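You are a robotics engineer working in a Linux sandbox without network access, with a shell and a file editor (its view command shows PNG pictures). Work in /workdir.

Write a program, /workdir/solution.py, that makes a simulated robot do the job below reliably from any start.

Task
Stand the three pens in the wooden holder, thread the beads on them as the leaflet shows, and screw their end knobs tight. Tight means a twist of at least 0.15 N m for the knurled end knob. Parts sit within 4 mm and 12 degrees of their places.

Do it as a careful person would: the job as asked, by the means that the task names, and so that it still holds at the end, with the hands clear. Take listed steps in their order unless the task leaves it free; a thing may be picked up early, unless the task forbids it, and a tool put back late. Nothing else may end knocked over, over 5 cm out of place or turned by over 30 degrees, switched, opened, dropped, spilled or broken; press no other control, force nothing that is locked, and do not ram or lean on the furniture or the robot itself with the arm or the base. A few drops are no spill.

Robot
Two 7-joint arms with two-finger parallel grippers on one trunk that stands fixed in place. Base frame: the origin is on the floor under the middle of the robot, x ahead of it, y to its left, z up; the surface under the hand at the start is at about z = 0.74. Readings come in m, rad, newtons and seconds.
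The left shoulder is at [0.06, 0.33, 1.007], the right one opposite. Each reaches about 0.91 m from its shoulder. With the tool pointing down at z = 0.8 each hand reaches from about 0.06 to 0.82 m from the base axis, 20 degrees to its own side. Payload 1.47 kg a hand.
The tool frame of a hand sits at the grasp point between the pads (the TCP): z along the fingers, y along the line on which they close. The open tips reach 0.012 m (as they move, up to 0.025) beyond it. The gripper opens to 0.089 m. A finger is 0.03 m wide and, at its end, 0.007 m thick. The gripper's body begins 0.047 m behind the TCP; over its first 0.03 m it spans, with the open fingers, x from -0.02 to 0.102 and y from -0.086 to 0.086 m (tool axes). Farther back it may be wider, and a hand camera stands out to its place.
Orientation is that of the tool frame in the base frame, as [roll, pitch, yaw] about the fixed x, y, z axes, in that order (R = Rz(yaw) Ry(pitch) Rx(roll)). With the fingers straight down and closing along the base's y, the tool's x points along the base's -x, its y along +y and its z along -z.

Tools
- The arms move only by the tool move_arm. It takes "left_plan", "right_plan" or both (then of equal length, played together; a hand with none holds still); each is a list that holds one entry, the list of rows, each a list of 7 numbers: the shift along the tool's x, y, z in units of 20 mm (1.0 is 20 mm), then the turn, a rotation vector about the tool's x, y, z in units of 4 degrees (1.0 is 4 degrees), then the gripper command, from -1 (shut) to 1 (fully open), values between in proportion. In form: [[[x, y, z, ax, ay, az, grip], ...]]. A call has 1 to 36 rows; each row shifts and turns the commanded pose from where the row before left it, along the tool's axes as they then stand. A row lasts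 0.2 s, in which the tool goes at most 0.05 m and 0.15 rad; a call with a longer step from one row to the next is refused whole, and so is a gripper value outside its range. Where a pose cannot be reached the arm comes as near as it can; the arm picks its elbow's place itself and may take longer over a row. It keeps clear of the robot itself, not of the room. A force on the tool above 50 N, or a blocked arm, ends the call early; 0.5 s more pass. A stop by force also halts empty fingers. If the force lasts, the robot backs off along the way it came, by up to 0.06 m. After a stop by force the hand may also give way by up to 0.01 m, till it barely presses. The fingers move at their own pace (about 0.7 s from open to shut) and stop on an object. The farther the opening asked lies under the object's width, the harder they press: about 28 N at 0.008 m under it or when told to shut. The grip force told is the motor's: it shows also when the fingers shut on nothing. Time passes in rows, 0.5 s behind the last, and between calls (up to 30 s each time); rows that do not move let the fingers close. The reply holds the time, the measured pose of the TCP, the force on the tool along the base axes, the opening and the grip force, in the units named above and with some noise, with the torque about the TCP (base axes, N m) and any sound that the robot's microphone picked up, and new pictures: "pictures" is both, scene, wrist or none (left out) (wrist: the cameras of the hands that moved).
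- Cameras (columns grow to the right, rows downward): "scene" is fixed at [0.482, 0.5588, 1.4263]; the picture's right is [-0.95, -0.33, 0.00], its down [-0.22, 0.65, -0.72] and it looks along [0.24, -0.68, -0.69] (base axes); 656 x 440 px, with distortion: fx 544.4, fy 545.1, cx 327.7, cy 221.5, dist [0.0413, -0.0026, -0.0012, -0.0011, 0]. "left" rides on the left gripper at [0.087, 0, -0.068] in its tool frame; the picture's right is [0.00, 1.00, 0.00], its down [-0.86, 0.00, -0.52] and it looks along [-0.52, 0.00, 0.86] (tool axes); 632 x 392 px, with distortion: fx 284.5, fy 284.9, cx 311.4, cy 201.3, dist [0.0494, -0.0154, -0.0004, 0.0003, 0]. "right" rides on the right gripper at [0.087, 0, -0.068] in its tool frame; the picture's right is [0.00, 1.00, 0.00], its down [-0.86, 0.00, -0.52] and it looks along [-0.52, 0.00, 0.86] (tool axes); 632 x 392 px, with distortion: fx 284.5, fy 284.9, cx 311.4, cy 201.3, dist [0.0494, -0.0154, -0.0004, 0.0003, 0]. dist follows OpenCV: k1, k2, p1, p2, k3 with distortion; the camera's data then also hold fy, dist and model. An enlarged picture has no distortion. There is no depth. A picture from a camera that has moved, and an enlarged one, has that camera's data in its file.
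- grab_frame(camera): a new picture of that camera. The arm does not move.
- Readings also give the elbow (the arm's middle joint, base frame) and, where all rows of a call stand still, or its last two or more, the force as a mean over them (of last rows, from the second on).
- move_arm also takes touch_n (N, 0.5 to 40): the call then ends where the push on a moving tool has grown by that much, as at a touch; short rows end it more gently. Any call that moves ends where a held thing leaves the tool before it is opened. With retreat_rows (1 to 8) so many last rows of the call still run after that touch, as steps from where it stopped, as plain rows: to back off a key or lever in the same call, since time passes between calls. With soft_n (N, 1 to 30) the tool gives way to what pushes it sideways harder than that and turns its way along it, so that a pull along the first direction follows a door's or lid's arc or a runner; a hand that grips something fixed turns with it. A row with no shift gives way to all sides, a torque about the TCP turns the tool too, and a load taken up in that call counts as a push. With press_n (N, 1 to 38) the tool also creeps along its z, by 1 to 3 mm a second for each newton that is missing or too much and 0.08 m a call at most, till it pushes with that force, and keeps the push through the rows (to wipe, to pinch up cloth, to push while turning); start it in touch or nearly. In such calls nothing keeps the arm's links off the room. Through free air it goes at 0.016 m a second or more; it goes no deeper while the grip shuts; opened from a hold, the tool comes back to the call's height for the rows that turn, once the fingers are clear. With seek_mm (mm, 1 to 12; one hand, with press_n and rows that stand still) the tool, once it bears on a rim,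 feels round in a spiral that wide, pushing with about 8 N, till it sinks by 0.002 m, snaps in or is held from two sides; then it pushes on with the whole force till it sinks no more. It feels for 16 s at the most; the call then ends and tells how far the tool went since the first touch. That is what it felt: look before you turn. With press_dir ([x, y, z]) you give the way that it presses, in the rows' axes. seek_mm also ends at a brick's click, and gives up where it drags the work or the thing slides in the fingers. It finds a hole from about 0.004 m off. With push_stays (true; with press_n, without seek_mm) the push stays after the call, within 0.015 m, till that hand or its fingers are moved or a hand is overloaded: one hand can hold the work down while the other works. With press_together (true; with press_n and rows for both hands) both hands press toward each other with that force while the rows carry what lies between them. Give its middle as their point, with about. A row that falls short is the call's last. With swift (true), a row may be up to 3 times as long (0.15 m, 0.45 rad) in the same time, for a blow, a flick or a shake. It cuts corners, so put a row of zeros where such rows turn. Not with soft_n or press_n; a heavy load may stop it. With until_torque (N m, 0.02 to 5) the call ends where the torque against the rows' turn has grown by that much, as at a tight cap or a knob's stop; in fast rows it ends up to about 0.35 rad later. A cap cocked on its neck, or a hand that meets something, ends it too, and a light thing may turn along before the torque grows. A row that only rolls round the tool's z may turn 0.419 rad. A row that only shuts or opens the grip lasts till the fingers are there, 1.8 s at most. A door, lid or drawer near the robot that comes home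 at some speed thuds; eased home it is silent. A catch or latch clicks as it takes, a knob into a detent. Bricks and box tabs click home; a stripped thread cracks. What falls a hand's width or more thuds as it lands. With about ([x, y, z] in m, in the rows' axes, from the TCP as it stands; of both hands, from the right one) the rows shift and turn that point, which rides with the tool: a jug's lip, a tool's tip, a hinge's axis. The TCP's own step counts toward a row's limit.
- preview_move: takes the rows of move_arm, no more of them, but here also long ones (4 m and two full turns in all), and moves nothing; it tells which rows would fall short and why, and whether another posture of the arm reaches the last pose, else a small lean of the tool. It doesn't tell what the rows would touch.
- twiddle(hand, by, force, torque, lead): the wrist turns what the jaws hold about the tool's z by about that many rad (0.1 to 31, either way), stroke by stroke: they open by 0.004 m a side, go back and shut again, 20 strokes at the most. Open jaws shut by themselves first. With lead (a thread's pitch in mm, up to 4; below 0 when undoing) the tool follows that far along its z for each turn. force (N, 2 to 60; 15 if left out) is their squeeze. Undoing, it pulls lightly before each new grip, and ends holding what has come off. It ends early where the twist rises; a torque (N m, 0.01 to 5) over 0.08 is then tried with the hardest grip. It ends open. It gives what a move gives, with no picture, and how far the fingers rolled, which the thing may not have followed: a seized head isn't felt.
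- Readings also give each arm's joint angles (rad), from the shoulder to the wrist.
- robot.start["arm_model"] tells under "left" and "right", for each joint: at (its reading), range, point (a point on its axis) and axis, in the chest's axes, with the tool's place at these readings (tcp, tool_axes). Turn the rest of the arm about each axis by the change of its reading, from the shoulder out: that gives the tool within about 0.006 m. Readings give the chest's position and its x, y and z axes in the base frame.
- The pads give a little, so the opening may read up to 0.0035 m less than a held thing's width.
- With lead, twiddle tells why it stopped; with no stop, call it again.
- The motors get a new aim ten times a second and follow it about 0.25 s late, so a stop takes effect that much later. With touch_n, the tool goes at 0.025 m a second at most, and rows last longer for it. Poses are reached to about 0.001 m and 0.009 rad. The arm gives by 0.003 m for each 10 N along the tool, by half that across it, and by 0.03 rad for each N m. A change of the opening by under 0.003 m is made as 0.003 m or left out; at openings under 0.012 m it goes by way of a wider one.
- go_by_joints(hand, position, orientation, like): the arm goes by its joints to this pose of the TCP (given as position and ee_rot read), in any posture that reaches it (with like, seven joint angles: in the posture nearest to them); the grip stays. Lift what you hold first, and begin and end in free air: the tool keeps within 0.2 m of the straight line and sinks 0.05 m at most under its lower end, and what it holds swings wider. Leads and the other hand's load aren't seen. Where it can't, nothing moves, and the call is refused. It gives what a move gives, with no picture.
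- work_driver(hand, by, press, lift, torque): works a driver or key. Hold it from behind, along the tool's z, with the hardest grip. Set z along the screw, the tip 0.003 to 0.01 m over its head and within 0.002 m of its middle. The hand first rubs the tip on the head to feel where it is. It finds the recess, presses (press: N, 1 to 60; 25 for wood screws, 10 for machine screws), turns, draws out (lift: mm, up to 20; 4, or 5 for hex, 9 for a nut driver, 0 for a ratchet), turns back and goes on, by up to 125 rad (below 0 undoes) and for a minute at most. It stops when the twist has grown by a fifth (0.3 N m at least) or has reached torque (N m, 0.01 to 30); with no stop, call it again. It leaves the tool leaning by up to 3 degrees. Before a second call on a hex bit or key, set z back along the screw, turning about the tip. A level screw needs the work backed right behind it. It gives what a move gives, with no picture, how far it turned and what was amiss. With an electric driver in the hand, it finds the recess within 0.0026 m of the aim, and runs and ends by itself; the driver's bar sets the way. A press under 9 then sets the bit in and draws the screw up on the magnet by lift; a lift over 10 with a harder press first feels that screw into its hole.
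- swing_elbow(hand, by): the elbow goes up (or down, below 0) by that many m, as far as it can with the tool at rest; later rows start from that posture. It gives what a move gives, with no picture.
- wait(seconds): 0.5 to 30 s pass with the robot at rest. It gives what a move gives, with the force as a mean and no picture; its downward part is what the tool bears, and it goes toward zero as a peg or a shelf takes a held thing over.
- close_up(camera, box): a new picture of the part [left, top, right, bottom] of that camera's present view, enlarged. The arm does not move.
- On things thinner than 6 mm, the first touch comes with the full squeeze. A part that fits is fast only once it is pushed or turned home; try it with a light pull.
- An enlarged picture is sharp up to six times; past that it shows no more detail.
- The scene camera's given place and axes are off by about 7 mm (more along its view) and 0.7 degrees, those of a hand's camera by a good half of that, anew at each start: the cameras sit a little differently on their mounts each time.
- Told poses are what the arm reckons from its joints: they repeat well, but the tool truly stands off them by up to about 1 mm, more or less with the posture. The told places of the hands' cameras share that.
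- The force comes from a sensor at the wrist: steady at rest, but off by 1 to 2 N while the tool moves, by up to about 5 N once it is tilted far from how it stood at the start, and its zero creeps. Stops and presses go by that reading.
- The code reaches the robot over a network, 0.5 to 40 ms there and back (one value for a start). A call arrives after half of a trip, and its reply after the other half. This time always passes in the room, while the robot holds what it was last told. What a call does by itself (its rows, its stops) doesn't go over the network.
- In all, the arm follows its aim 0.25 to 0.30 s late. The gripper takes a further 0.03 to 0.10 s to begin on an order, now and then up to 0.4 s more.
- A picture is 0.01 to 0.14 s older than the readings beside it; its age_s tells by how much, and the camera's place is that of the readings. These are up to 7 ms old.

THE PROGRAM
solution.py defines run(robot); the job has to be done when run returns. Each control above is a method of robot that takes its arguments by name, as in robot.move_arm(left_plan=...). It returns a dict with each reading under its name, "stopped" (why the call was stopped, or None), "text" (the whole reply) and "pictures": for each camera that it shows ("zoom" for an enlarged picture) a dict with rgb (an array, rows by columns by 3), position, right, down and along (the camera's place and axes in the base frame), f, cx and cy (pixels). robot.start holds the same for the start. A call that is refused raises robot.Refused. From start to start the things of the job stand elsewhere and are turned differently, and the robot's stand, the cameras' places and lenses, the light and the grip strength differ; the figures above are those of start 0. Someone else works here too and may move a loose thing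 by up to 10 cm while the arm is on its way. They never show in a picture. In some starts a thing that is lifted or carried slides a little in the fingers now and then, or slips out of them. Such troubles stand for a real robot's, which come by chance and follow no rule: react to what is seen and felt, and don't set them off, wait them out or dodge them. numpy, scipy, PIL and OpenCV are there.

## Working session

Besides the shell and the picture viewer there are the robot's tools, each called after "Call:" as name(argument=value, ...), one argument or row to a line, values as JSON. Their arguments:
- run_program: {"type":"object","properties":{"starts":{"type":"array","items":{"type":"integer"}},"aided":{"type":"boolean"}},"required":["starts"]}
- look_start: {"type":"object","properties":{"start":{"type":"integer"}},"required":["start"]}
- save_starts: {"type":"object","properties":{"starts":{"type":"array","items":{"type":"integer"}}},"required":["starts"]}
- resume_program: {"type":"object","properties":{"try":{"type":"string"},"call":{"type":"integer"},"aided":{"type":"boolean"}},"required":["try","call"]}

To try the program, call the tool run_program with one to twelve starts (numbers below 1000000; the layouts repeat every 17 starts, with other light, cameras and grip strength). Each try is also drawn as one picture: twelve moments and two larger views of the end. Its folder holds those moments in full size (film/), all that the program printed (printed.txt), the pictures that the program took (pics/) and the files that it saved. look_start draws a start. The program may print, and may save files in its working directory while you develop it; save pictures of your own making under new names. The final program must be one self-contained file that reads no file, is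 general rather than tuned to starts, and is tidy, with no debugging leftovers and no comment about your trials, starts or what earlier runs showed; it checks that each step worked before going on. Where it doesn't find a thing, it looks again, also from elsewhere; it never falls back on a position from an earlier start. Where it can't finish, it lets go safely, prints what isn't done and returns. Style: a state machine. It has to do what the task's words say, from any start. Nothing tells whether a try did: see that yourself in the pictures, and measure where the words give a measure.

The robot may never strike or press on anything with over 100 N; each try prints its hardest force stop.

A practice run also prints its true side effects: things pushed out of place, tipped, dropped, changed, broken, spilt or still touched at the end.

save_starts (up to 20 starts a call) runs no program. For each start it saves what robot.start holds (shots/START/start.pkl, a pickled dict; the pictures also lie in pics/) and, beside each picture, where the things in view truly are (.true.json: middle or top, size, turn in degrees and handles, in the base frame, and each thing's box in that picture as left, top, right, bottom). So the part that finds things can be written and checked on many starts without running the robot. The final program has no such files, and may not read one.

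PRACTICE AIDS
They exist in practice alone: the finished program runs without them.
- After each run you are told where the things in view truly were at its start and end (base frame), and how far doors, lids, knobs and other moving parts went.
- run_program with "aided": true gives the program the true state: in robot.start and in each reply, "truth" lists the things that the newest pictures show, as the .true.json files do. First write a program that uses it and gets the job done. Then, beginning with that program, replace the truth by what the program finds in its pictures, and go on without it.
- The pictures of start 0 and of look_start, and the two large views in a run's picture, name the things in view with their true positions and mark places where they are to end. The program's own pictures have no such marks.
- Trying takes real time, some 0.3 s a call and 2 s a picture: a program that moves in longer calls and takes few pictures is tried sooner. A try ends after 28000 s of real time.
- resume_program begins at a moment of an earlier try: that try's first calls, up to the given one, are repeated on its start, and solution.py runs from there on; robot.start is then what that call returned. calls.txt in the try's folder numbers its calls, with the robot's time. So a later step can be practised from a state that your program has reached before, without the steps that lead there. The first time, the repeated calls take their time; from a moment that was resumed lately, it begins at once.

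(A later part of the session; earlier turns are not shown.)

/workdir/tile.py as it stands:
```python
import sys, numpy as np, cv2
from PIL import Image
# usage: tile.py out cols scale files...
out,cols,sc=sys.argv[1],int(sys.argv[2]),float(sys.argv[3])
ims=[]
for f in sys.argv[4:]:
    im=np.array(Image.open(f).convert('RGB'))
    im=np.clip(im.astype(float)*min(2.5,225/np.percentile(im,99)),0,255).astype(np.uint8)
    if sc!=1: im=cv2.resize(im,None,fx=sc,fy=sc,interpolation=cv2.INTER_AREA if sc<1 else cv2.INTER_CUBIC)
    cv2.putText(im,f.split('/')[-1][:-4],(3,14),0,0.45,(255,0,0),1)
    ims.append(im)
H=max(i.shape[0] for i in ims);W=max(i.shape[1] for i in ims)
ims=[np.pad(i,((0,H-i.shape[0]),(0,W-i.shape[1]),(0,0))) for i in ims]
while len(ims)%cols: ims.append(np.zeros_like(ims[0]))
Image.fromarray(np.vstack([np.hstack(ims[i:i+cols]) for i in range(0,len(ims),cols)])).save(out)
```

Call:
run_program(
  starts=[2006,2007,2009,2011,2012,2013,2014,2015,2016,2018,2020,2021],
)

```text
start 2006: the program ran to its end; ended at 1016 s after 674 calls; force stops 0; side effects: none; picture: runs/046_start2006/film.png
truly, at the start (base frame, m): wooden pen holder middle [0.715, -0.034, 0.761], turned -165.0 degrees; pink bead pen middle [0.753, 0.167, 0.758], turned 8.0 degrees; white round bead middle [0.688, -0.26, 0.752], turned -95.0 degrees; red flower bead middle [0.636, -0.164, 0.752], turned -95.0 degrees; yellow round bead middle [0.744, -0.311, 0.752], turned -95.0 degrees; teal bead pen middle [0.761, 0.112, 0.758], turned 8.0 degrees; orange round bead middle [0.624, -0.301, 0.752], turned -95.0 degrees; white flower bead middle [0.752, -0.22, 0.752], turned -95.0 degrees; blue round bead middle [0.696, -0.169, 0.752], turned -95.0 degrees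; purple bead pen middle [0.746, 0.223, 0.758], turned 8.0 degrees; green round bead middle [0.632, -0.209, 0.752], turned -95.0 degrees; yellow flower bead middle [0.684, -0.307, 0.752], turned -95.0 degrees; pink round bead middle [0.755, -0.174, 0.752], turned -95.0 degrees; knurled end knob middle [0.645, 0.209, 0.752], turned 98.0 degrees; knurled end knob middle [0.652, 0.154, 0.752], turned 98.0 degrees; knurled end knob middle [0.66, 0.098, 0.752], turned 98.0 degrees
truly, at the end (base frame, m): wooden pen holder middle [0.417, 0.02, 0.761], turned -164.0 degrees; pink bead pen middle [0.471, 0.034, 0.816], turned -44.0 degrees; white round bead middle [0.472, 0.033, 0.84], turned -86.0 degrees; red flower bead middle [0.472, 0.032, 0.856], turned -155.0 degrees; yellow round bead middle [0.472, 0.032, 0.872], turned -73.0 degrees; teal bead pen middle [0.417, 0.019, 0.816], turned -105.0 degrees; orange round bead middle [0.416, 0.019, 0.84], turned -69.0 degrees; white flower bead middle [0.417, 0.019, 0.856], turned -48.0 degrees; blue round bead middle [0.416, 0.019, 0.872], turned 174.0 degrees; purple bead pen middle [0.364, 0.003, 0.816], turned -105.0 degrees; green round bead middle [0.363, 0.003, 0.84], turned -87.0 degrees; yellow flower bead middle [0.363, 0.002, 0.856], turned -84.0 degrees; pink round bead middle [0.364, 0.002, 0.872], turned -172.0 degrees; knurled end knob middle [0.472, 0.032, 0.888], turned -70.0 degrees; knurled end knob middle [0.416, 0.019, 0.888], turned -77.0 degrees; knurled end knob middle [0.364, 0.002, 0.888], turned -139.0 degrees
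All three pens are done.

start 2007: the program ran to its end; ended at 1025 s after 674 calls; force stops 0; side effects: none; picture: runs/046_start2007/film.png
truly, at the start (base frame, m): wooden pen holder middle [0.66, -0.028, 0.761], turned -13.0 degrees; pink bead pen middle [0.727, 0.181, 0.758], turned 12.0 degrees; white round bead middle [0.703, -0.259, 0.752], turned -84.0 degrees; red flower bead middle [0.634, -0.174, 0.752], turned -84.0 degrees; yellow round bead middle [0.768, -0.298, 0.752], turned -84.0 degrees; teal bead pen middle [0.738, 0.126, 0.758], turned 12.0 degrees; orange round bead middle [0.649, -0.311, 0.752], turned -84.0 degrees; white flower bead middle [0.758, -0.207, 0.752], turned -84.0 degrees; blue round bead middle [0.693, -0.167, 0.752], turned -84.0 degrees; purple bead pen middle [0.715, 0.236, 0.758], turned 12.0 degrees; green round bead middle [0.639, -0.22, 0.752], turned -84.0 degrees; yellow flower bead middle [0.709, -0.305, 0.752], turned -84.0 degrees; pink round bead middle [0.753, -0.16, 0.752], turned -84.0 degrees; knurled end knob middle [0.615, 0.215, 0.752], turned 102.0 degrees; knurled end knob middle [0.627, 0.16, 0.752], turned 102.0 degrees; knurled end knob middle [0.639, 0.105, 0.752], turned 102.0 degrees
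truly, at the end (base frame, m): wooden pen holder middle [0.416, 0.019, 0.761], turned 15.0 degrees; pink bead pen middle [0.362, 0.002, 0.816], turned -105.0 degrees; white round bead middle [0.363, 0.002, 0.84], turned -74.0 degrees; red flower bead middle [0.363, 0.0, 0.856], turned -10.0 degrees; yellow round bead middle [0.363, 0.0, 0.872], turned -78.0 degrees; teal bead pen middle [0.414, 0.018, 0.816], turned -105.0 degrees; orange round bead middle [0.413, 0.017, 0.84], turned -10.0 degrees; white flower bead middle [0.414, 0.016, 0.856], turned -81.0 degrees; blue round bead middle [0.413, 0.016, 0.872], turned -173.0 degrees; purple bead pen middle [0.47, 0.033, 0.816], turned -105.0 degrees; green round bead middle [0.47, 0.032, 0.84], turned -75.0 degrees; yellow flower bead middle [0.47, 0.031, 0.856], turned -81.0 degrees; pink round bead middle [0.47, 0.031, 0.872], turned -172.0 degrees; knurled end knob middle [0.47, 0.031, 0.888], turned -1.0 degrees; knurled end knob middle [0.363, 0.0, 0.888], turned -100.0 degrees; knurled end knob middle [0.413, 0.016, 0.888], turned -72.0 degrees
All three pens are done.

start 2009: the program ran to its end; ended at 1018 s after 673 calls; force stops 0; side effects: none; picture: runs/046_start2009/film.png
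truly, at the start (base frame, m): wooden pen holder middle [0.633, -0.073, 0.761], turned -169.0 degrees; pink bead pen middle [0.657, 0.149, 0.758], turned -2.0 degrees; white round bead middle [0.573, -0.293, 0.752], turned -91.0 degrees; red flower bead middle [0.515, -0.2, 0.752], turned -91.0 degrees; yellow round bead middle [0.632, -0.34, 0.752], turned -91.0 degrees; teal bead pen middle [0.655, 0.093, 0.758], turned -2.0 degrees; orange round bead middle [0.512, -0.337, 0.752], turned -91.0 degrees; white flower bead middle [0.634, -0.249, 0.752], turned -91.0 degrees; blue round bead middle [0.575, -0.201, 0.752], turned -91.0 degrees; purple bead pen middle [0.658, 0.205, 0.758], turned -2.0 degrees; green round bead middle [0.514, -0.245, 0.752], turned -91.0 degrees; yellow flower bead middle [0.572, -0.339, 0.752], turned -91.0 degrees; pink round bead middle [0.635, -0.202, 0.752], turned -91.0 degrees; knurled end knob middle [0.556, 0.207, 0.752], turned 88.0 degrees; knurled end knob middle [0.555, 0.151, 0.752], turned 88.0 degrees; knurled end knob middle [0.553, 0.095, 0.752], turned 88.0 degrees
truly, at the end (base frame, m): wooden pen holder middle [0.416, 0.02, 0.761], turned -165.0 degrees; pink bead pen middle [0.47, 0.034, 0.816], turned -105.0 degrees; white round bead middle [0.469, 0.033, 0.84], turned -65.0 degrees; red flower bead middle [0.469, 0.032, 0.856], turned -154.0 degrees; yellow round bead middle [0.469, 0.032, 0.872], turned -9.0 degrees; teal bead pen middle [0.416, 0.019, 0.816], turned -105.0 degrees; orange round bead middle [0.416, 0.018, 0.84], turned -65.0 degrees; white flower bead middle [0.416, 0.017, 0.856], turned -119.0 degrees; blue round bead middle [0.416, 0.017, 0.872], turned 176.0 degrees; purple bead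 pen middle [0.362, 0.005, 0.816], turned -106.0 degrees; green round bead middle [0.362, 0.004, 0.84], turned -55.0 degrees; yellow flower bead middle [0.362, 0.003, 0.856], turned -80.0 degrees; pink round bead middle [0.362, 0.004, 0.872], turned -166.0 degrees; knurled end knob middle [0.362, 0.003, 0.888], turned -122.0 degrees; knurled end knob middle [0.469, 0.032, 0.888], turned -148.0 degrees; knurled end knob middle [0.416, 0.017, 0.888], turned -139.0 degrees
All three pens are done.

start 2011: the program ran to its end; ended at 1018 s after 671 calls; force stops 0; side effects: none; picture: runs/046_start2011/film.png
truly, at the start (base frame, m): wooden pen holder middle [0.643, -0.013, 0.761], turned 80.0 degrees; pink bead pen middle [0.64, 0.197, 0.758], turned 0.0 degrees; white round bead middle [0.602, -0.255, 0.752], turned -93.0 degrees; red flower bead middle [0.547, -0.16, 0.752], turned -93.0 degrees; yellow round bead middle [0.659, -0.304, 0.752], turned -93.0 degrees; teal bead pen middle [0.64, 0.141, 0.758], turned 0.0 degrees; orange round bead middle [0.539, -0.297, 0.752], turned -93.0 degrees; white flower bead middle [0.664, -0.213, 0.752], turned -93.0 degrees; blue round bead middle [0.607, -0.163, 0.752], turned -93.0 degrees; purple bead pen middle [0.64, 0.253, 0.758], turned 0.0 degrees; green round bead middle [0.544, -0.205, 0.752], turned -93.0 degrees; yellow flower bead middle [0.599, -0.301, 0.752], turned -93.0 degrees; pink round bead middle [0.667, -0.166, 0.752], turned -93.0 degrees; knurled end knob middle [0.538, 0.253, 0.752], turned 90.0 degrees; knurled end knob middle [0.538, 0.197, 0.752], turned 90.0 degrees; knurled end knob middle [0.538, 0.141, 0.752], turned 90.0 degrees
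truly, at the end (base frame, m): wooden pen holder middle [0.414, 0.017, 0.761], turned 17.0 degrees; pink bead pen middle [0.359, 0.0, 0.816], turned -103.0 degrees; white round bead middle [0.359, -0.001, 0.84], turned -48.0 degrees; red flower bead middle [0.358, -0.002, 0.856], turned -149.0 degrees; yellow round bead middle [0.359, -0.002, 0.872], turned -67.0 degrees; teal bead pen middle [0.413, 0.017, 0.816], turned -104.0 degrees; orange round bead middle [0.412, 0.017, 0.84], turned -66.0 degrees; white flower bead middle [0.412, 0.017, 0.856], turned -44.0 degrees; blue round bead middle [0.412, 0.018, 0.872], turned 178.0 degrees; purple bead pen middle [0.468, 0.033, 0.816], turned -105.0 degrees; green round bead middle [0.468, 0.032, 0.84], turned -87.0 degrees; yellow flower bead middle [0.467, 0.032, 0.856], turned -154.0 degrees; pink round bead middle [0.468, 0.032, 0.872], turned -167.0 degrees; knurled end knob middle [0.358, -0.002, 0.888], turned -68.0 degrees; knurled end knob middle [0.468, 0.032, 0.888], turned -148.0 degrees; knurled end knob middle [0.412, 0.017, 0.888], turned -131.0 degrees
All three pens are done.

start 2012: the program ran to its end; ended at 1057 s after 681 calls; force stops 0; side effects: none; picture: runs/046_start2012/film.png
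truly, at the start (base frame, m): wooden pen holder middle [0.617, -0.133, 0.761], turned -117.0 degrees; pink bead pen middle [0.658, 0.088, 0.758], turned 3.0 degrees; white round bead middle [0.618, -0.376, 0.752], turned -90.0 degrees; red flower bead middle [0.558, -0.285, 0.752], turned -90.0 degrees; yellow round bead middle [0.678, -0.422, 0.752], turned -90.0 degrees; teal bead pen middle [0.662, 0.032, 0.758], turned 3.0 degrees; orange round bead middle [0.558, -0.422, 0.752], turned -90.0 degrees; white flower bead middle [0.678, -0.331, 0.752], turned -90.0 degrees; blue round bead middle [0.618, -0.284, 0.752], turned -90.0 degrees; purple bead pen middle [0.655, 0.143, 0.758], turned 3.0 degrees; green round bead middle [0.558, -0.33, 0.752], turned -90.0 degrees; yellow flower bead middle [0.618, -0.423, 0.752], turned -90.0 degrees; pink round bead middle [0.678, -0.284, 0.752], turned -90.0 degrees; knurled end knob middle [0.553, 0.137, 0.752], turned 93.0 degrees; knurled end knob middle [0.557, 0.082, 0.752], turned 93.0 degrees; knurled end knob middle [0.56, 0.026, 0.752], turned 93.0 degrees
truly, at the end (base frame, m): wooden pen holder middle [0.414, 0.019, 0.761], turned -165.0 degrees; pink bead pen middle [0.468, 0.032, 0.816], turned -105.0 degrees; white round bead middle [0.468, 0.031, 0.84], turned -76.0 degrees; red flower bead middle [0.467, 0.03, 0.856], turned -155.0 degrees; yellow round bead middle [0.469, 0.03, 0.872], turned -80.0 degrees; teal bead pen middle [0.415, 0.017, 0.816], turned -105.0 degrees; orange round bead middle [0.414, 0.017, 0.84], turned -71.0 degrees; white flower bead middle [0.415, 0.016, 0.856], turned -84.0 degrees; blue round bead middle [0.415, 0.016, 0.872], turned -176.0 degrees; purple bead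 pen middle [0.36, 0.003, 0.816], turned -106.0 degrees; green round bead middle [0.36, 0.002, 0.84], turned -61.0 degrees; yellow flower bead middle [0.361, 0.001, 0.856], turned -85.0 degrees; pink round bead middle [0.361, 0.001, 0.872], turned -178.0 degrees; knurled end knob middle [0.469, 0.029, 0.888], turned -128.0 degrees; knurled end knob middle [0.361, 0.001, 0.888], turned -147.0 degrees; knurled end knob middle [0.415, 0.015, 0.888], turned -141.0 degrees
All three pens are done.

start 2013: the program ran to its end; ended at 1006 s after 669 calls; force stops 0; side effects: none; picture: runs/046_start2013/film.png
truly, at the start (base frame, m): wooden pen holder middle [0.71, 0.028, 0.761], turned 7.0 degrees; pink bead pen middle [0.7, 0.221, 0.758], turned -11.0 degrees; white round bead middle [0.638, -0.205, 0.752], turned -83.0 degrees; red flower bead middle [0.567, -0.122, 0.752], turned -83.0 degrees; yellow round bead middle [0.704, -0.243, 0.752], turned -83.0 degrees; teal bead pen middle [0.689, 0.166, 0.758], turned -11.0 degrees; orange round bead middle [0.585, -0.259, 0.752], turned -83.0 degrees; white flower bead middle [0.692, -0.152, 0.752], turned -83.0 degrees; blue round bead middle [0.627, -0.114, 0.752], turned -83.0 degrees; purple bead pen middle [0.711, 0.276, 0.758], turned -11.0 degrees; green round bead middle [0.573, -0.167, 0.752], turned -83.0 degrees; yellow flower bead middle [0.645, -0.251, 0.752], turned -83.0 degrees; pink round bead middle [0.686, -0.106, 0.752], turned -83.0 degrees; knurled end knob middle [0.611, 0.296, 0.752], turned 79.0 degrees; knurled end knob middle [0.6, 0.241, 0.752], turned 79.0 degrees; knurled end knob middle [0.589, 0.186, 0.752], turned 79.0 degrees
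truly, at the end (base frame, m): wooden pen holder middle [0.416, 0.016, 0.761], turned 17.0 degrees; pink bead pen middle [0.362, -0.002, 0.816], turned -103.0 degrees; white round bead middle [0.362, -0.003, 0.84], turned -43.0 degrees; red flower bead middle [0.362, -0.003, 0.856], turned -152.0 degrees; yellow round bead middle [0.363, -0.003, 0.872], turned -78.0 degrees; teal bead pen middle [0.415, 0.016, 0.816], turned -104.0 degrees; orange round bead middle [0.414, 0.015, 0.84], turned -70.0 degrees; white flower bead middle [0.414, 0.015, 0.856], turned -155.0 degrees; blue round bead middle [0.414, 0.015, 0.872], turned -177.0 degrees; purple bead pen middle [0.469, 0.032, 0.816], turned -104.0 degrees; green round bead middle [0.469, 0.031, 0.84], turned -77.0 degrees; yellow flower bead middle [0.469, 0.031, 0.856], turned -81.0 degrees; pink round bead middle [0.469, 0.031, 0.872], turned -173.0 degrees; knurled end knob middle [0.363, -0.004, 0.888], turned -157.0 degrees; knurled end knob middle [0.469, 0.031, 0.888], turned -166.0 degrees; knurled end knob middle [0.414, 0.015, 0.888], turned -147.0 degrees
All three pens are done.

start 2014: the program ran to its end; ended at 1115 s after 728 calls; force stops 0; side effects: none; picture: runs/046_start2014/film.png
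truly, at the start (base frame, m): wooden pen holder middle [0.663, -0.078, 0.761], turned 74.0 degrees; pink bead pen middle [0.68, 0.143, 0.758], turned -3.0 degrees; white round bead middle [0.699, -0.311, 0.752], turned -89.0 degrees; red flower bead middle [0.638, -0.22, 0.752], turned -89.0 degrees; yellow round bead middle [0.759, -0.356, 0.752], turned -89.0 degrees; teal bead pen middle [0.677, 0.087, 0.758], turned -3.0 degrees; orange round bead middle [0.639, -0.358, 0.752], turned -89.0 degrees; white flower bead middle [0.758, -0.265, 0.752], turned -89.0 degrees; blue round bead middle [0.698, -0.219, 0.752], turned -89.0 degrees; purple bead pen middle [0.682, 0.199, 0.758], turned -3.0 degrees; green round bead middle [0.638, -0.266, 0.752], turned -89.0 degrees; yellow flower bead middle [0.699, -0.358, 0.752], turned -89.0 degrees; pink round bead middle [0.758, -0.218, 0.752], turned -89.0 degrees; knurled end knob middle [0.58, 0.204, 0.752], turned 87.0 degrees; knurled end knob middle [0.578, 0.148, 0.752], turned 87.0 degrees; knurled end knob middle [0.575, 0.092, 0.752], turned 87.0 degrees
truly, at the end (base frame, m): wooden pen holder middle [0.413, 0.02, 0.761], turned 16.0 degrees; pink bead pen middle [0.36, 0.003, 0.816], turned -104.0 degrees; white round bead middle [0.36, 0.002, 0.84], turned -77.0 degrees; red flower bead middle [0.36, 0.003, 0.856], turned 97.0 degrees; yellow round bead middle [0.361, 0.002, 0.872], turned -22.0 degrees; teal bead pen middle [0.413, 0.02, 0.816], turned -104.0 degrees; orange round bead middle [0.413, 0.019, 0.84], turned -12.0 degrees; white flower bead middle [0.413, 0.018, 0.856], turned -80.0 degrees; blue round bead middle [0.414, 0.019, 0.872], turned -174.0 degrees; purple bead pen middle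 [0.467, 0.036, 0.816], turned -106.0 degrees; green round bead middle [0.467, 0.036, 0.84], turned -49.0 degrees; yellow flower bead middle [0.468, 0.035, 0.856], turned -81.0 degrees; pink round bead middle [0.468, 0.036, 0.872], turned -176.0 degrees; knurled end knob middle [0.361, 0.001, 0.888], turned -141.0 degrees; knurled end knob middle [0.414, 0.019, 0.888], turned -131.0 degrees; knurled end knob middle [0.468, 0.036, 0.888], turned -156.0 degrees
Trouble: the red flower bead has slid in the fingers.
Trouble: right arm: stopped in row 6 (right hand): the held thing left the tool; the commanded pose is now the measured one.
All three pens are done.

start 2015: the program ran to its end; ended at 1014 s after 670 calls; force stops 0; side effects: none; picture: runs/046_start2015/film.png
truly, at the start (base frame, m): wooden pen holder middle [0.666, 0.025, 0.761], turned 62.0 degrees; pink bead pen middle [0.653, 0.237, 0.758], turned -1.0 degrees; white round bead middle [0.668, -0.226, 0.752], turned -90.0 degrees; red flower bead middle [0.608, -0.134, 0.752], turned -90.0 degrees; yellow round bead middle [0.728, -0.272, 0.752], turned -90.0 degrees; teal bead pen middle [0.652, 0.181, 0.758], turned -1.0 degrees; orange round bead middle [0.608, -0.272, 0.752], turned -90.0 degrees; white flower bead middle [0.728, -0.18, 0.752], turned -90.0 degrees; blue round bead middle [0.668, -0.134, 0.752], turned -90.0 degrees; purple bead pen middle [0.654, 0.293, 0.758], turned -1.0 degrees; green round bead middle [0.608, -0.18, 0.752], turned -90.0 degrees; yellow flower bead middle [0.668, -0.272, 0.752], turned -90.0 degrees; pink round bead middle [0.728, -0.134, 0.752], turned -90.0 degrees; knurled end knob middle [0.552, 0.295, 0.752], turned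 89.0 degrees; knurled end knob middle [0.551, 0.239, 0.752], turned 89.0 degrees; knurled end knob middle [0.55, 0.183, 0.752], turned 89.0 degrees
truly, at the end (base frame, m): wooden pen holder middle [0.415, 0.019, 0.761], turned 17.0 degrees; pink bead pen middle [0.361, 0.001, 0.816], turned -103.0 degrees; white round bead middle [0.36, 0.001, 0.84], turned -47.0 degrees; red flower bead middle [0.359, 0.0, 0.856], turned -152.0 degrees; yellow round bead middle [0.36, 0.0, 0.872], turned -83.0 degrees; teal bead pen middle [0.415, 0.018, 0.816], turned -104.0 degrees; orange round bead middle [0.415, 0.017, 0.84], turned -64.0 degrees; white flower bead middle [0.416, 0.016, 0.856], turned -80.0 degrees; blue round bead middle [0.415, 0.017, 0.872], turned 179.0 degrees; purple bead pen middle [0.469, 0.035, 0.816], turned -105.0 degrees; green round bead middle [0.469, 0.034, 0.84], turned -29.0 degrees; yellow flower bead middle [0.469, 0.034, 0.856], turned -62.0 degrees; pink round bead middle [0.469, 0.035, 0.872], turned -157.0 degrees; knurled end knob middle [0.36, -0.001, 0.888], turned -145.0 degrees; knurled end knob middle [0.469, 0.035, 0.888], turned -149.0 degrees; knurled end knob middle [0.415, 0.016, 0.888], turned -141.0 degrees
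Trouble: the knob of the pink pen is not where it was.
All three pens are done.

start 2016: the program ran to its end; ended at 1076 s after 693 calls; force stops 0; side effects: none; picture: runs/046_start2016/film.png
truly, at the start (base frame, m): wooden pen holder middle [0.612, -0.016, 0.761], turned 153.0 degrees; pink bead pen middle [0.651, 0.19, 0.758], turned 4.0 degrees; white round bead middle [0.633, -0.273, 0.752], turned -91.0 degrees; red flower bead middle [0.575, -0.181, 0.752], turned -91.0 degrees; yellow round bead middle [0.693, -0.32, 0.752], turned -91.0 degrees; teal bead pen middle [0.655, 0.134, 0.758], turned 4.0 degrees; orange round bead middle [0.573, -0.318, 0.752], turned -91.0 degrees; white flower bead middle [0.694, -0.229, 0.752], turned -91.0 degrees; blue round bead middle [0.635, -0.181, 0.752], turned -91.0 degrees; purple bead pen middle [0.647, 0.246, 0.758], turned 4.0 degrees; green round bead middle [0.574, -0.226, 0.752], turned -91.0 degrees; yellow flower bead middle [0.633, -0.32, 0.752], turned -91.0 degrees; pink round bead middle [0.695, -0.182, 0.752], turned -91.0 degrees; knurled end knob middle [0.545, 0.238, 0.752], turned 94.0 degrees; knurled end knob middle [0.549, 0.183, 0.752], turned 94.0 degrees; knurled end knob middle [0.553, 0.127, 0.752], turned 94.0 degrees
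truly, at the end (base frame, m): wooden pen holder middle [0.412, 0.017, 0.761], turned -165.0 degrees; pink bead pen middle [0.466, 0.03, 0.816], turned -105.0 degrees; white round bead middle [0.467, 0.029, 0.84], turned -65.0 degrees; red flower bead middle [0.467, 0.029, 0.856], turned -155.0 degrees; teal bead pen middle [0.411, 0.018, 0.816], turned -106.0 degrees; orange round bead middle [0.411, 0.019, 0.84], turned -78.0 degrees; white flower bead middle [0.411, 0.019, 0.856], turned -84.0 degrees; purple bead pen middle [0.358, 0.002, 0.816], turned -106.0 degrees; green round bead middle [0.357, 0.002, 0.84], turned -53.0 degrees; yellow flower bead middle [0.357, 0.001, 0.856], turned -85.0 degrees; pink round bead middle [0.357, 0.001, 0.872], turned 179.0 degrees; knurled end knob middle [0.357, 0.001, 0.888], turned -157.0 degrees; black round bead middle [0.633, -0.225, 0.752], turned -90.0 degrees; grey pen tray middle [0.629, 0.188, 0.748], turned -86.0 degrees; beige bead tray middle [0.633, -0.248, 0.746], turned -90.0 degrees; blue flower bead middle [0.573, -0.271, 0.752], turned -90.0 degrees
Trouble: the fingers met something beside the yellow round bead.
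All three pens are done.

start 2018: the program ran to its end; ended at 597 s after 392 calls; force stops 0; side effects: none; picture: runs/046_start2018/film.png
truly, at the start (base frame, m): wooden pen holder middle [0.779, -0.081, 0.761], turned -130.0 degrees; pink bead pen middle [0.754, 0.135, 0.758], turned -3.0 degrees; white round bead middle [0.709, -0.318, 0.752], turned -86.0 degrees; red flower bead middle [0.642, -0.231, 0.752], turned -86.0 degrees; yellow round bead middle [0.773, -0.359, 0.752], turned -86.0 degrees; teal bead pen middle [0.751, 0.079, 0.758], turned -3.0 degrees; orange round bead middle [0.653, -0.368, 0.752], turned -86.0 degrees; white flower bead middle [0.765, -0.268, 0.752], turned -86.0 degrees; blue round bead middle [0.702, -0.226, 0.752], turned -86.0 degrees; purple bead pen middle [0.757, 0.191, 0.758], turned -3.0 degrees; green round bead middle [0.646, -0.276, 0.752], turned -86.0 degrees; yellow flower bead middle [0.713, -0.364, 0.752], turned -86.0 degrees; pink round bead middle [0.762, -0.221, 0.752], turned -86.0 degrees; knurled end knob middle [0.655, 0.196, 0.752], turned 87.0 degrees; knurled end knob middle [0.652, 0.14, 0.752], turned 87.0 degrees; knurled end knob middle [0.649, 0.084, 0.752], turned 87.0 degrees
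truly, at the end (base frame, m): wooden pen holder middle [0.415, 0.02, 0.761], turned -164.0 degrees; pink bead pen middle [0.475, 0.014, 0.831], turned -164.0 degrees; white round bead middle [0.709, -0.318, 0.752], turned -86.0 degrees; red flower bead middle [0.642, -0.231, 0.752], turned -86.0 degrees; yellow round bead middle [0.773, -0.359, 0.752], turned -86.0 degrees; teal bead pen middle [0.415, 0.02, 0.816], turned -104.0 degrees; orange round bead middle [0.653, -0.368, 0.752], turned -86.0 degrees; white flower bead middle [0.765, -0.268, 0.752], turned -86.0 degrees; blue round bead middle [0.702, -0.226, 0.752], turned -86.0 degrees; purple bead pen middle [0.363, 0.004, 0.816], turned -104.0 degrees; green round bead middle [0.646, -0.276, 0.752], turned -86.0 degrees; yellow flower bead middle [0.713, -0.364, 0.752], turned -86.0 degrees; pink round bead middle [0.762, -0.221, 0.752], turned -86.0 degrees; knurled end knob middle [0.655, 0.196, 0.752], turned 87.0 degrees; knurled end knob middle [0.652, 0.14, 0.752], turned 87.0 degrees; knurled end knob middle [0.649, 0.084, 0.752], turned 87.0 degrees
Trouble: the pink pen does not go into its hole.
Trouble: the pink pen does not go into its hole.
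Trouble: the pink pen is not in its place.
Trouble: the pink pen is nowhere in sight and in reach.
Trouble: the pink pen is nowhere in sight and in reach.
Trouble: the pink pen is nowhere in sight and in reach.
Not done: pink pen; white round bead; orange round bead; green round bead; red flower bead; white flower bead; yellow flower bead; yellow round bead; blue round bead; pink round bead; knob of the pink pen; knob of the teal pen; knob of the purple pen.

start 2020: the program ran to its end; ended at 999 s after 665 calls; force stops 0; side effects: none; picture: runs/046_start2020/film.png
truly, at the start (base frame, m): wooden pen holder middle [0.666, -0.032, 0.761], turned -178.0 degrees; pink bead pen middle [0.694, 0.152, 0.758], turned -5.0 degrees; white round bead middle [0.64, -0.256, 0.752], turned -91.0 degrees; red flower bead middle [0.581, -0.164, 0.752], turned -91.0 degrees; yellow round bead middle [0.699, -0.303, 0.752], turned -91.0 degrees; teal bead pen middle [0.69, 0.097, 0.758], turned -5.0 degrees; orange round bead middle [0.579, -0.302, 0.752], turned -91.0 degrees; white flower bead middle [0.7, -0.211, 0.752], turned -91.0 degrees; blue round bead middle [0.641, -0.164, 0.752], turned -91.0 degrees; purple bead pen middle [0.699, 0.208, 0.758], turned -5.0 degrees; green round bead middle [0.58, -0.21, 0.752], turned -91.0 degrees; yellow flower bead middle [0.639, -0.303, 0.752], turned -91.0 degrees; pink round bead middle [0.701, -0.165, 0.752], turned -91.0 degrees; knurled end knob middle [0.597, 0.217, 0.752], turned 85.0 degrees; knurled end knob middle [0.593, 0.161, 0.752], turned 85.0 degrees; knurled end knob middle [0.588, 0.105, 0.752], turned 85.0 degrees
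truly, at the end (base frame, m): wooden pen holder middle [0.415, 0.02, 0.761], turned -166.0 degrees; pink bead pen middle [0.469, 0.033, 0.816], turned -106.0 degrees; white round bead middle [0.469, 0.032, 0.84], turned -54.0 degrees; red flower bead middle [0.47, 0.032, 0.856], turned -14.0 degrees; yellow round bead middle [0.469, 0.031, 0.872], turned -84.0 degrees; teal bead pen middle [0.414, 0.02, 0.816], turned -106.0 degrees; orange round bead middle [0.413, 0.02, 0.84], turned 1.0 degrees; white flower bead middle [0.413, 0.019, 0.856], turned -86.0 degrees; blue round bead middle [0.413, 0.02, 0.872], turned 173.0 degrees; purple bead pen middle [0.361, 0.006, 0.816], turned -106.0 degrees; green round bead middle [0.361, 0.006, 0.84], turned -53.0 degrees; yellow flower bead middle [0.362, 0.005, 0.856], turned -85.0 degrees; pink round bead middle [0.362, 0.005, 0.872], turned -166.0 degrees; knurled end knob middle [0.469, 0.031, 0.888], turned -145.0 degrees; knurled end knob middle [0.412, 0.02, 0.888], turned -82.0 degrees; knurled end knob middle [0.362, 0.005, 0.888], turned -129.0 degrees
All three pens are done.

start 2021: the program ran to its end; ended at 1036 s after 674 calls; force stops 0; side effects: none; picture: runs/046_start2021/film.png
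truly, at the start (base frame, m): wooden pen holder middle [0.696, 0.073, 0.761], turned 174.0 degrees; pink bead pen middle [0.663, 0.236, 0.758], turned 1.0 degrees; white round bead middle [0.641, -0.213, 0.752], turned -96.0 degrees; red flower bead middle [0.591, -0.116, 0.752], turned -96.0 degrees; yellow round bead middle [0.696, -0.265, 0.752], turned -96.0 degrees; teal bead pen middle [0.664, 0.18, 0.758], turned 1.0 degrees; orange round bead middle [0.577, -0.252, 0.752], turned -96.0 degrees; white flower bead middle [0.706, -0.175, 0.752], turned -96.0 degrees; blue round bead middle [0.651, -0.122, 0.752], turned -96.0 degrees; purple bead pen middle [0.663, 0.292, 0.758], turned 1.0 degrees; green round bead middle [0.587, -0.161, 0.752], turned -96.0 degrees; yellow flower bead middle [0.636, -0.26, 0.752], turned -96.0 degrees; pink round bead middle [0.711, -0.128, 0.752], turned -96.0 degrees; knurled end knob middle [0.561, 0.291, 0.752], turned 91.0 degrees; knurled end knob middle [0.561, 0.235, 0.752], turned 91.0 degrees; knurled end knob middle [0.562, 0.179, 0.752], turned 91.0 degrees
truly, at the end (base frame, m): wooden pen holder middle [0.411, 0.014, 0.761], turned -165.0 degrees; pink bead pen middle [0.464, 0.028, 0.816], turned -105.0 degrees; white round bead middle [0.463, 0.027, 0.84], turned -40.0 degrees; red flower bead middle [0.462, 0.026, 0.856], turned -156.0 degrees; yellow round bead middle [0.463, 0.026, 0.872], turned -77.0 degrees; teal bead pen middle [0.411, 0.013, 0.816], turned -105.0 degrees; orange round bead middle [0.411, 0.012, 0.84], turned -85.0 degrees; white flower bead middle [0.412, 0.011, 0.856], turned -43.0 degrees; blue round bead middle [0.411, 0.011, 0.872], turned -169.0 degrees; purple bead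 pen middle [0.357, -0.001, 0.816], turned -104.0 degrees; green round bead middle [0.356, -0.002, 0.84], turned -30.0 degrees; yellow flower bead middle [0.356, -0.002, 0.856], turned -81.0 degrees; pink round bead middle [0.357, -0.002, 0.872], turned -172.0 degrees; knurled end knob middle [0.463, 0.026, 0.888], turned -132.0 degrees; knurled end knob middle [0.357, -0.002, 0.888], turned -147.0 degrees; knurled end knob middle [0.411, 0.011, 0.888], turned -69.0 degrees
Trouble: the knob of the teal pen is not where it was.
All three pens are done.
```

```bash
cd /workdir; diff -q solution.py runs/046_start2018/solution.py; ls runs/046_start2016/film; ls runs/046_start2018/pics | grep png | sed -n 20,110p | tr '\n' ' '; sed -n 110,215p runs/046_start2018/calls.txt | awk '{printf "%s:%s:%s ", $1,$2,$4}'
```

```text
00_0s.png
01_39s.png
02_74s.png
03_129s.png
04_189s.png
05_266s.png
06_369s.png
07_508s.png
08_660s.png
09_815s.png
10_957s.png
11_1076s.png
063_zoom.png 066_zoom.png 068_left.png 069_zoom.png 072_zoom.png 075_zoom.png 082_left.png 084_left.png 086_left.png 087_zoom.png 093_zoom.png 098_left.png 099_zoom.png 106_left.png 107_zoom.png 110_left.png 111_zoom.png 113_zoom.png 117_zoom.png 124_left.png 127_left.png 129_left.png 130_zoom.png 136_zoom.png 141_left.png 142_zoom.png 148_left.png 149_zoom.png 151_zoom.png 154_zoom.png 160_left.png 162_left.png 164_left.png 165_zoom.png 171_zoom.png 173_zoom.png 175_zoom.png 178_zoom.png 180_zoom.png 189_left.png 197_left.png 198_zoom.png 200_zoom.png 204_zoom.png 210_left.png 213_left.png 215_left.png 216_zoom.png 221_zoom.png 223_zoom.png 226_zoom.png 228_zoom.png 230_zoom.png 243_left.png 244_zoom.png 254_left.png 256_left.png 257_zoom.png 259_left.png 264_right.png 268_left.png 269_zoom.png 273_right.png 278_left.png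 282_right.png 286_left.png 291_right.png 295_left.png 300_right.png 301_zoom.png 305_left.png 309_right.png 316_left.png 318_left.png 319_zoom.png 321_left.png 325_right.png 329_left.png 330_zoom.png 335_right.png 339_left.png 343_right.png 347_left.png 352_right.png 356_left.png 360_right.png 361_zoom.png 366_left.png 370_right.png 376_left.png 378_left.png 110:163.4:move_arm 111:166.2:move_arm 112:166.2:close_up 113:167.2:move_arm 114:168.8:move_arm 115:171.9:move_arm 116:171.9:grab_frame 117:172.0:close_up 118:173.0:move_arm 119:173.9:move_arm 120:176.9:move_arm 121:181.3:move_arm 122:181.3:grab_frame 123:181.8:close_up 124:185.2:move_arm 125:185.2:close_up 126:186.2:move_arm 127:188.0:move_arm 128:188.0:close_up 129:189.1:move_arm 130:190.8:move_arm 131:195.0:move_arm 132:197.1:move_arm 133:197.2:grab_frame 134:199.6:move_arm 135:199.6:grab_frame 136:201.4:move_arm 137:201.4:grab_frame 138:201.4:close_up 139:202.6:move_arm 140:204.9:move_arm 141:205.9:move_arm 142:208.7:move_arm 143:208.7:close_up 144:211.5:move_arm 145:211.5:close_up 146:214.3:move_arm 147:214.3:close_up 148:217.1:move_arm 149:217.1:close_up 150:219.9:move_arm 151:219.9:close_up 152:220.9:move_arm 153:222.9:move_arm 154:224.8:move_arm 155:226.0:move_arm 156:229.4:move_arm 157:230.3:move_arm 158:233.7:move_arm 159:233.7:grab_frame 160:236.7:move_arm 161:241.0:move_arm 162:242.2:move_arm 163:244.2:move_arm 164:245.3:move_arm 165:248.9:move_arm 166:248.9:grab_frame 167:249.4:close_up 168:253.0:move_arm 169:253.0:close_up 170:254.1:move_arm 171:256.0:move_arm 172:256.1:close_up 173:257.4:move_arm 174:258.9:move_arm 175:265.1:move_arm 176:266.8:swing_elbow 177:269.0:move_arm 178:269.0:grab_frame 179:271.4:move_arm 180:271.4:grab_frame 181:273.2:move_arm 182:273.2:grab_frame 183:273.2:close_up 184:274.4:move_arm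 185:276.5:move_arm 186:277.5:move_arm 187:280.2:move_arm 188:280.2:close_up 189:283.0:move_arm 190:283.1:close_up 191:285.9:move_arm 192:285.9:close_up 193:288.7:move_arm 194:288.7:close_up 195:291.5:move_arm 196:291.5:close_up 197:292.5:move_arm 198:293.6:move_arm 199:294.6:move_arm 200:296.5:move_arm 201:298.1:move_arm 202:301.5:move_arm 203:304.2:move_arm 204:306.2:go_by_joints 205:307.1:move_arm 206:310.7:move_arm 207:312.9:move_arm 208:312.9:grab_frame 209:312.9:close_up 210:313.9:move_arm 211:314.9:move_arm 212:317.0:move_arm 213:318.0:move_arm 214:320.8:move_arm 215:322.6:go_by_joints 
```

View /workdir/runs/046_start2016/film.png

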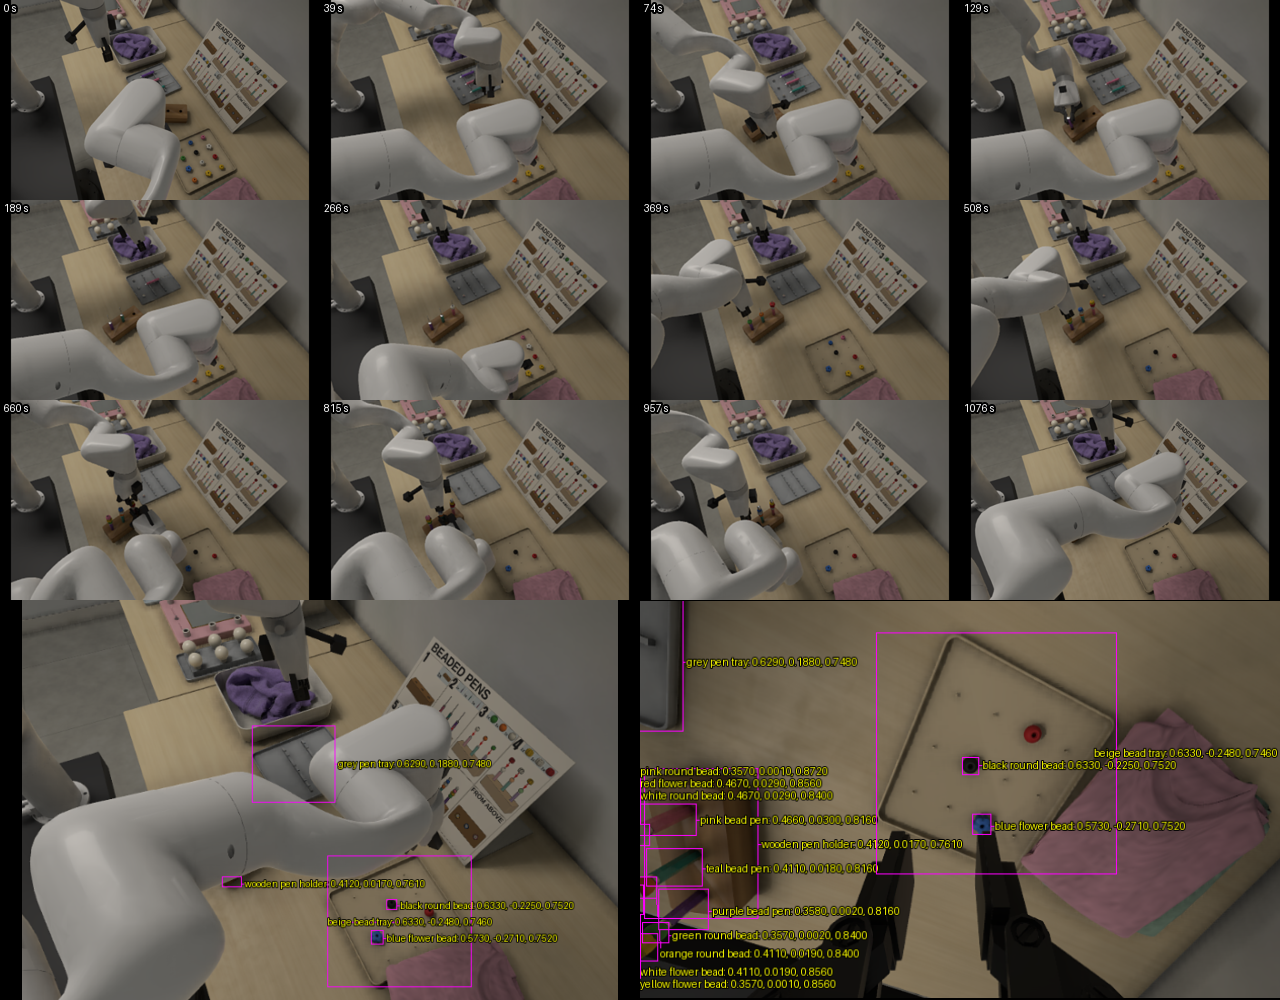

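```bash
cd /workdir; Q=runs/046_start2016/pics; L=$(ls $Q | grep png | sort -n | tail -3 | sed "s#^#$Q/#"); P=runs/046_start2018/pics; python tile.py v/a.png 4 0.52 $L $P/151_zoom.png $P/162_left.png $P/164_left.png $P/165_zoom.png $P/171_zoom.png $P/173_zoom.png $P/180_zoom.png $P/213_left.png $P/215_left.png $P/216_zoom.png $P/221_zoom.png $P/223_zoom.png $P/226_zoom.png $P/228_zoom.png $P/230_zoom.png $P/243_left.png $P/244_zoom.png
```

```text
(no output)
```

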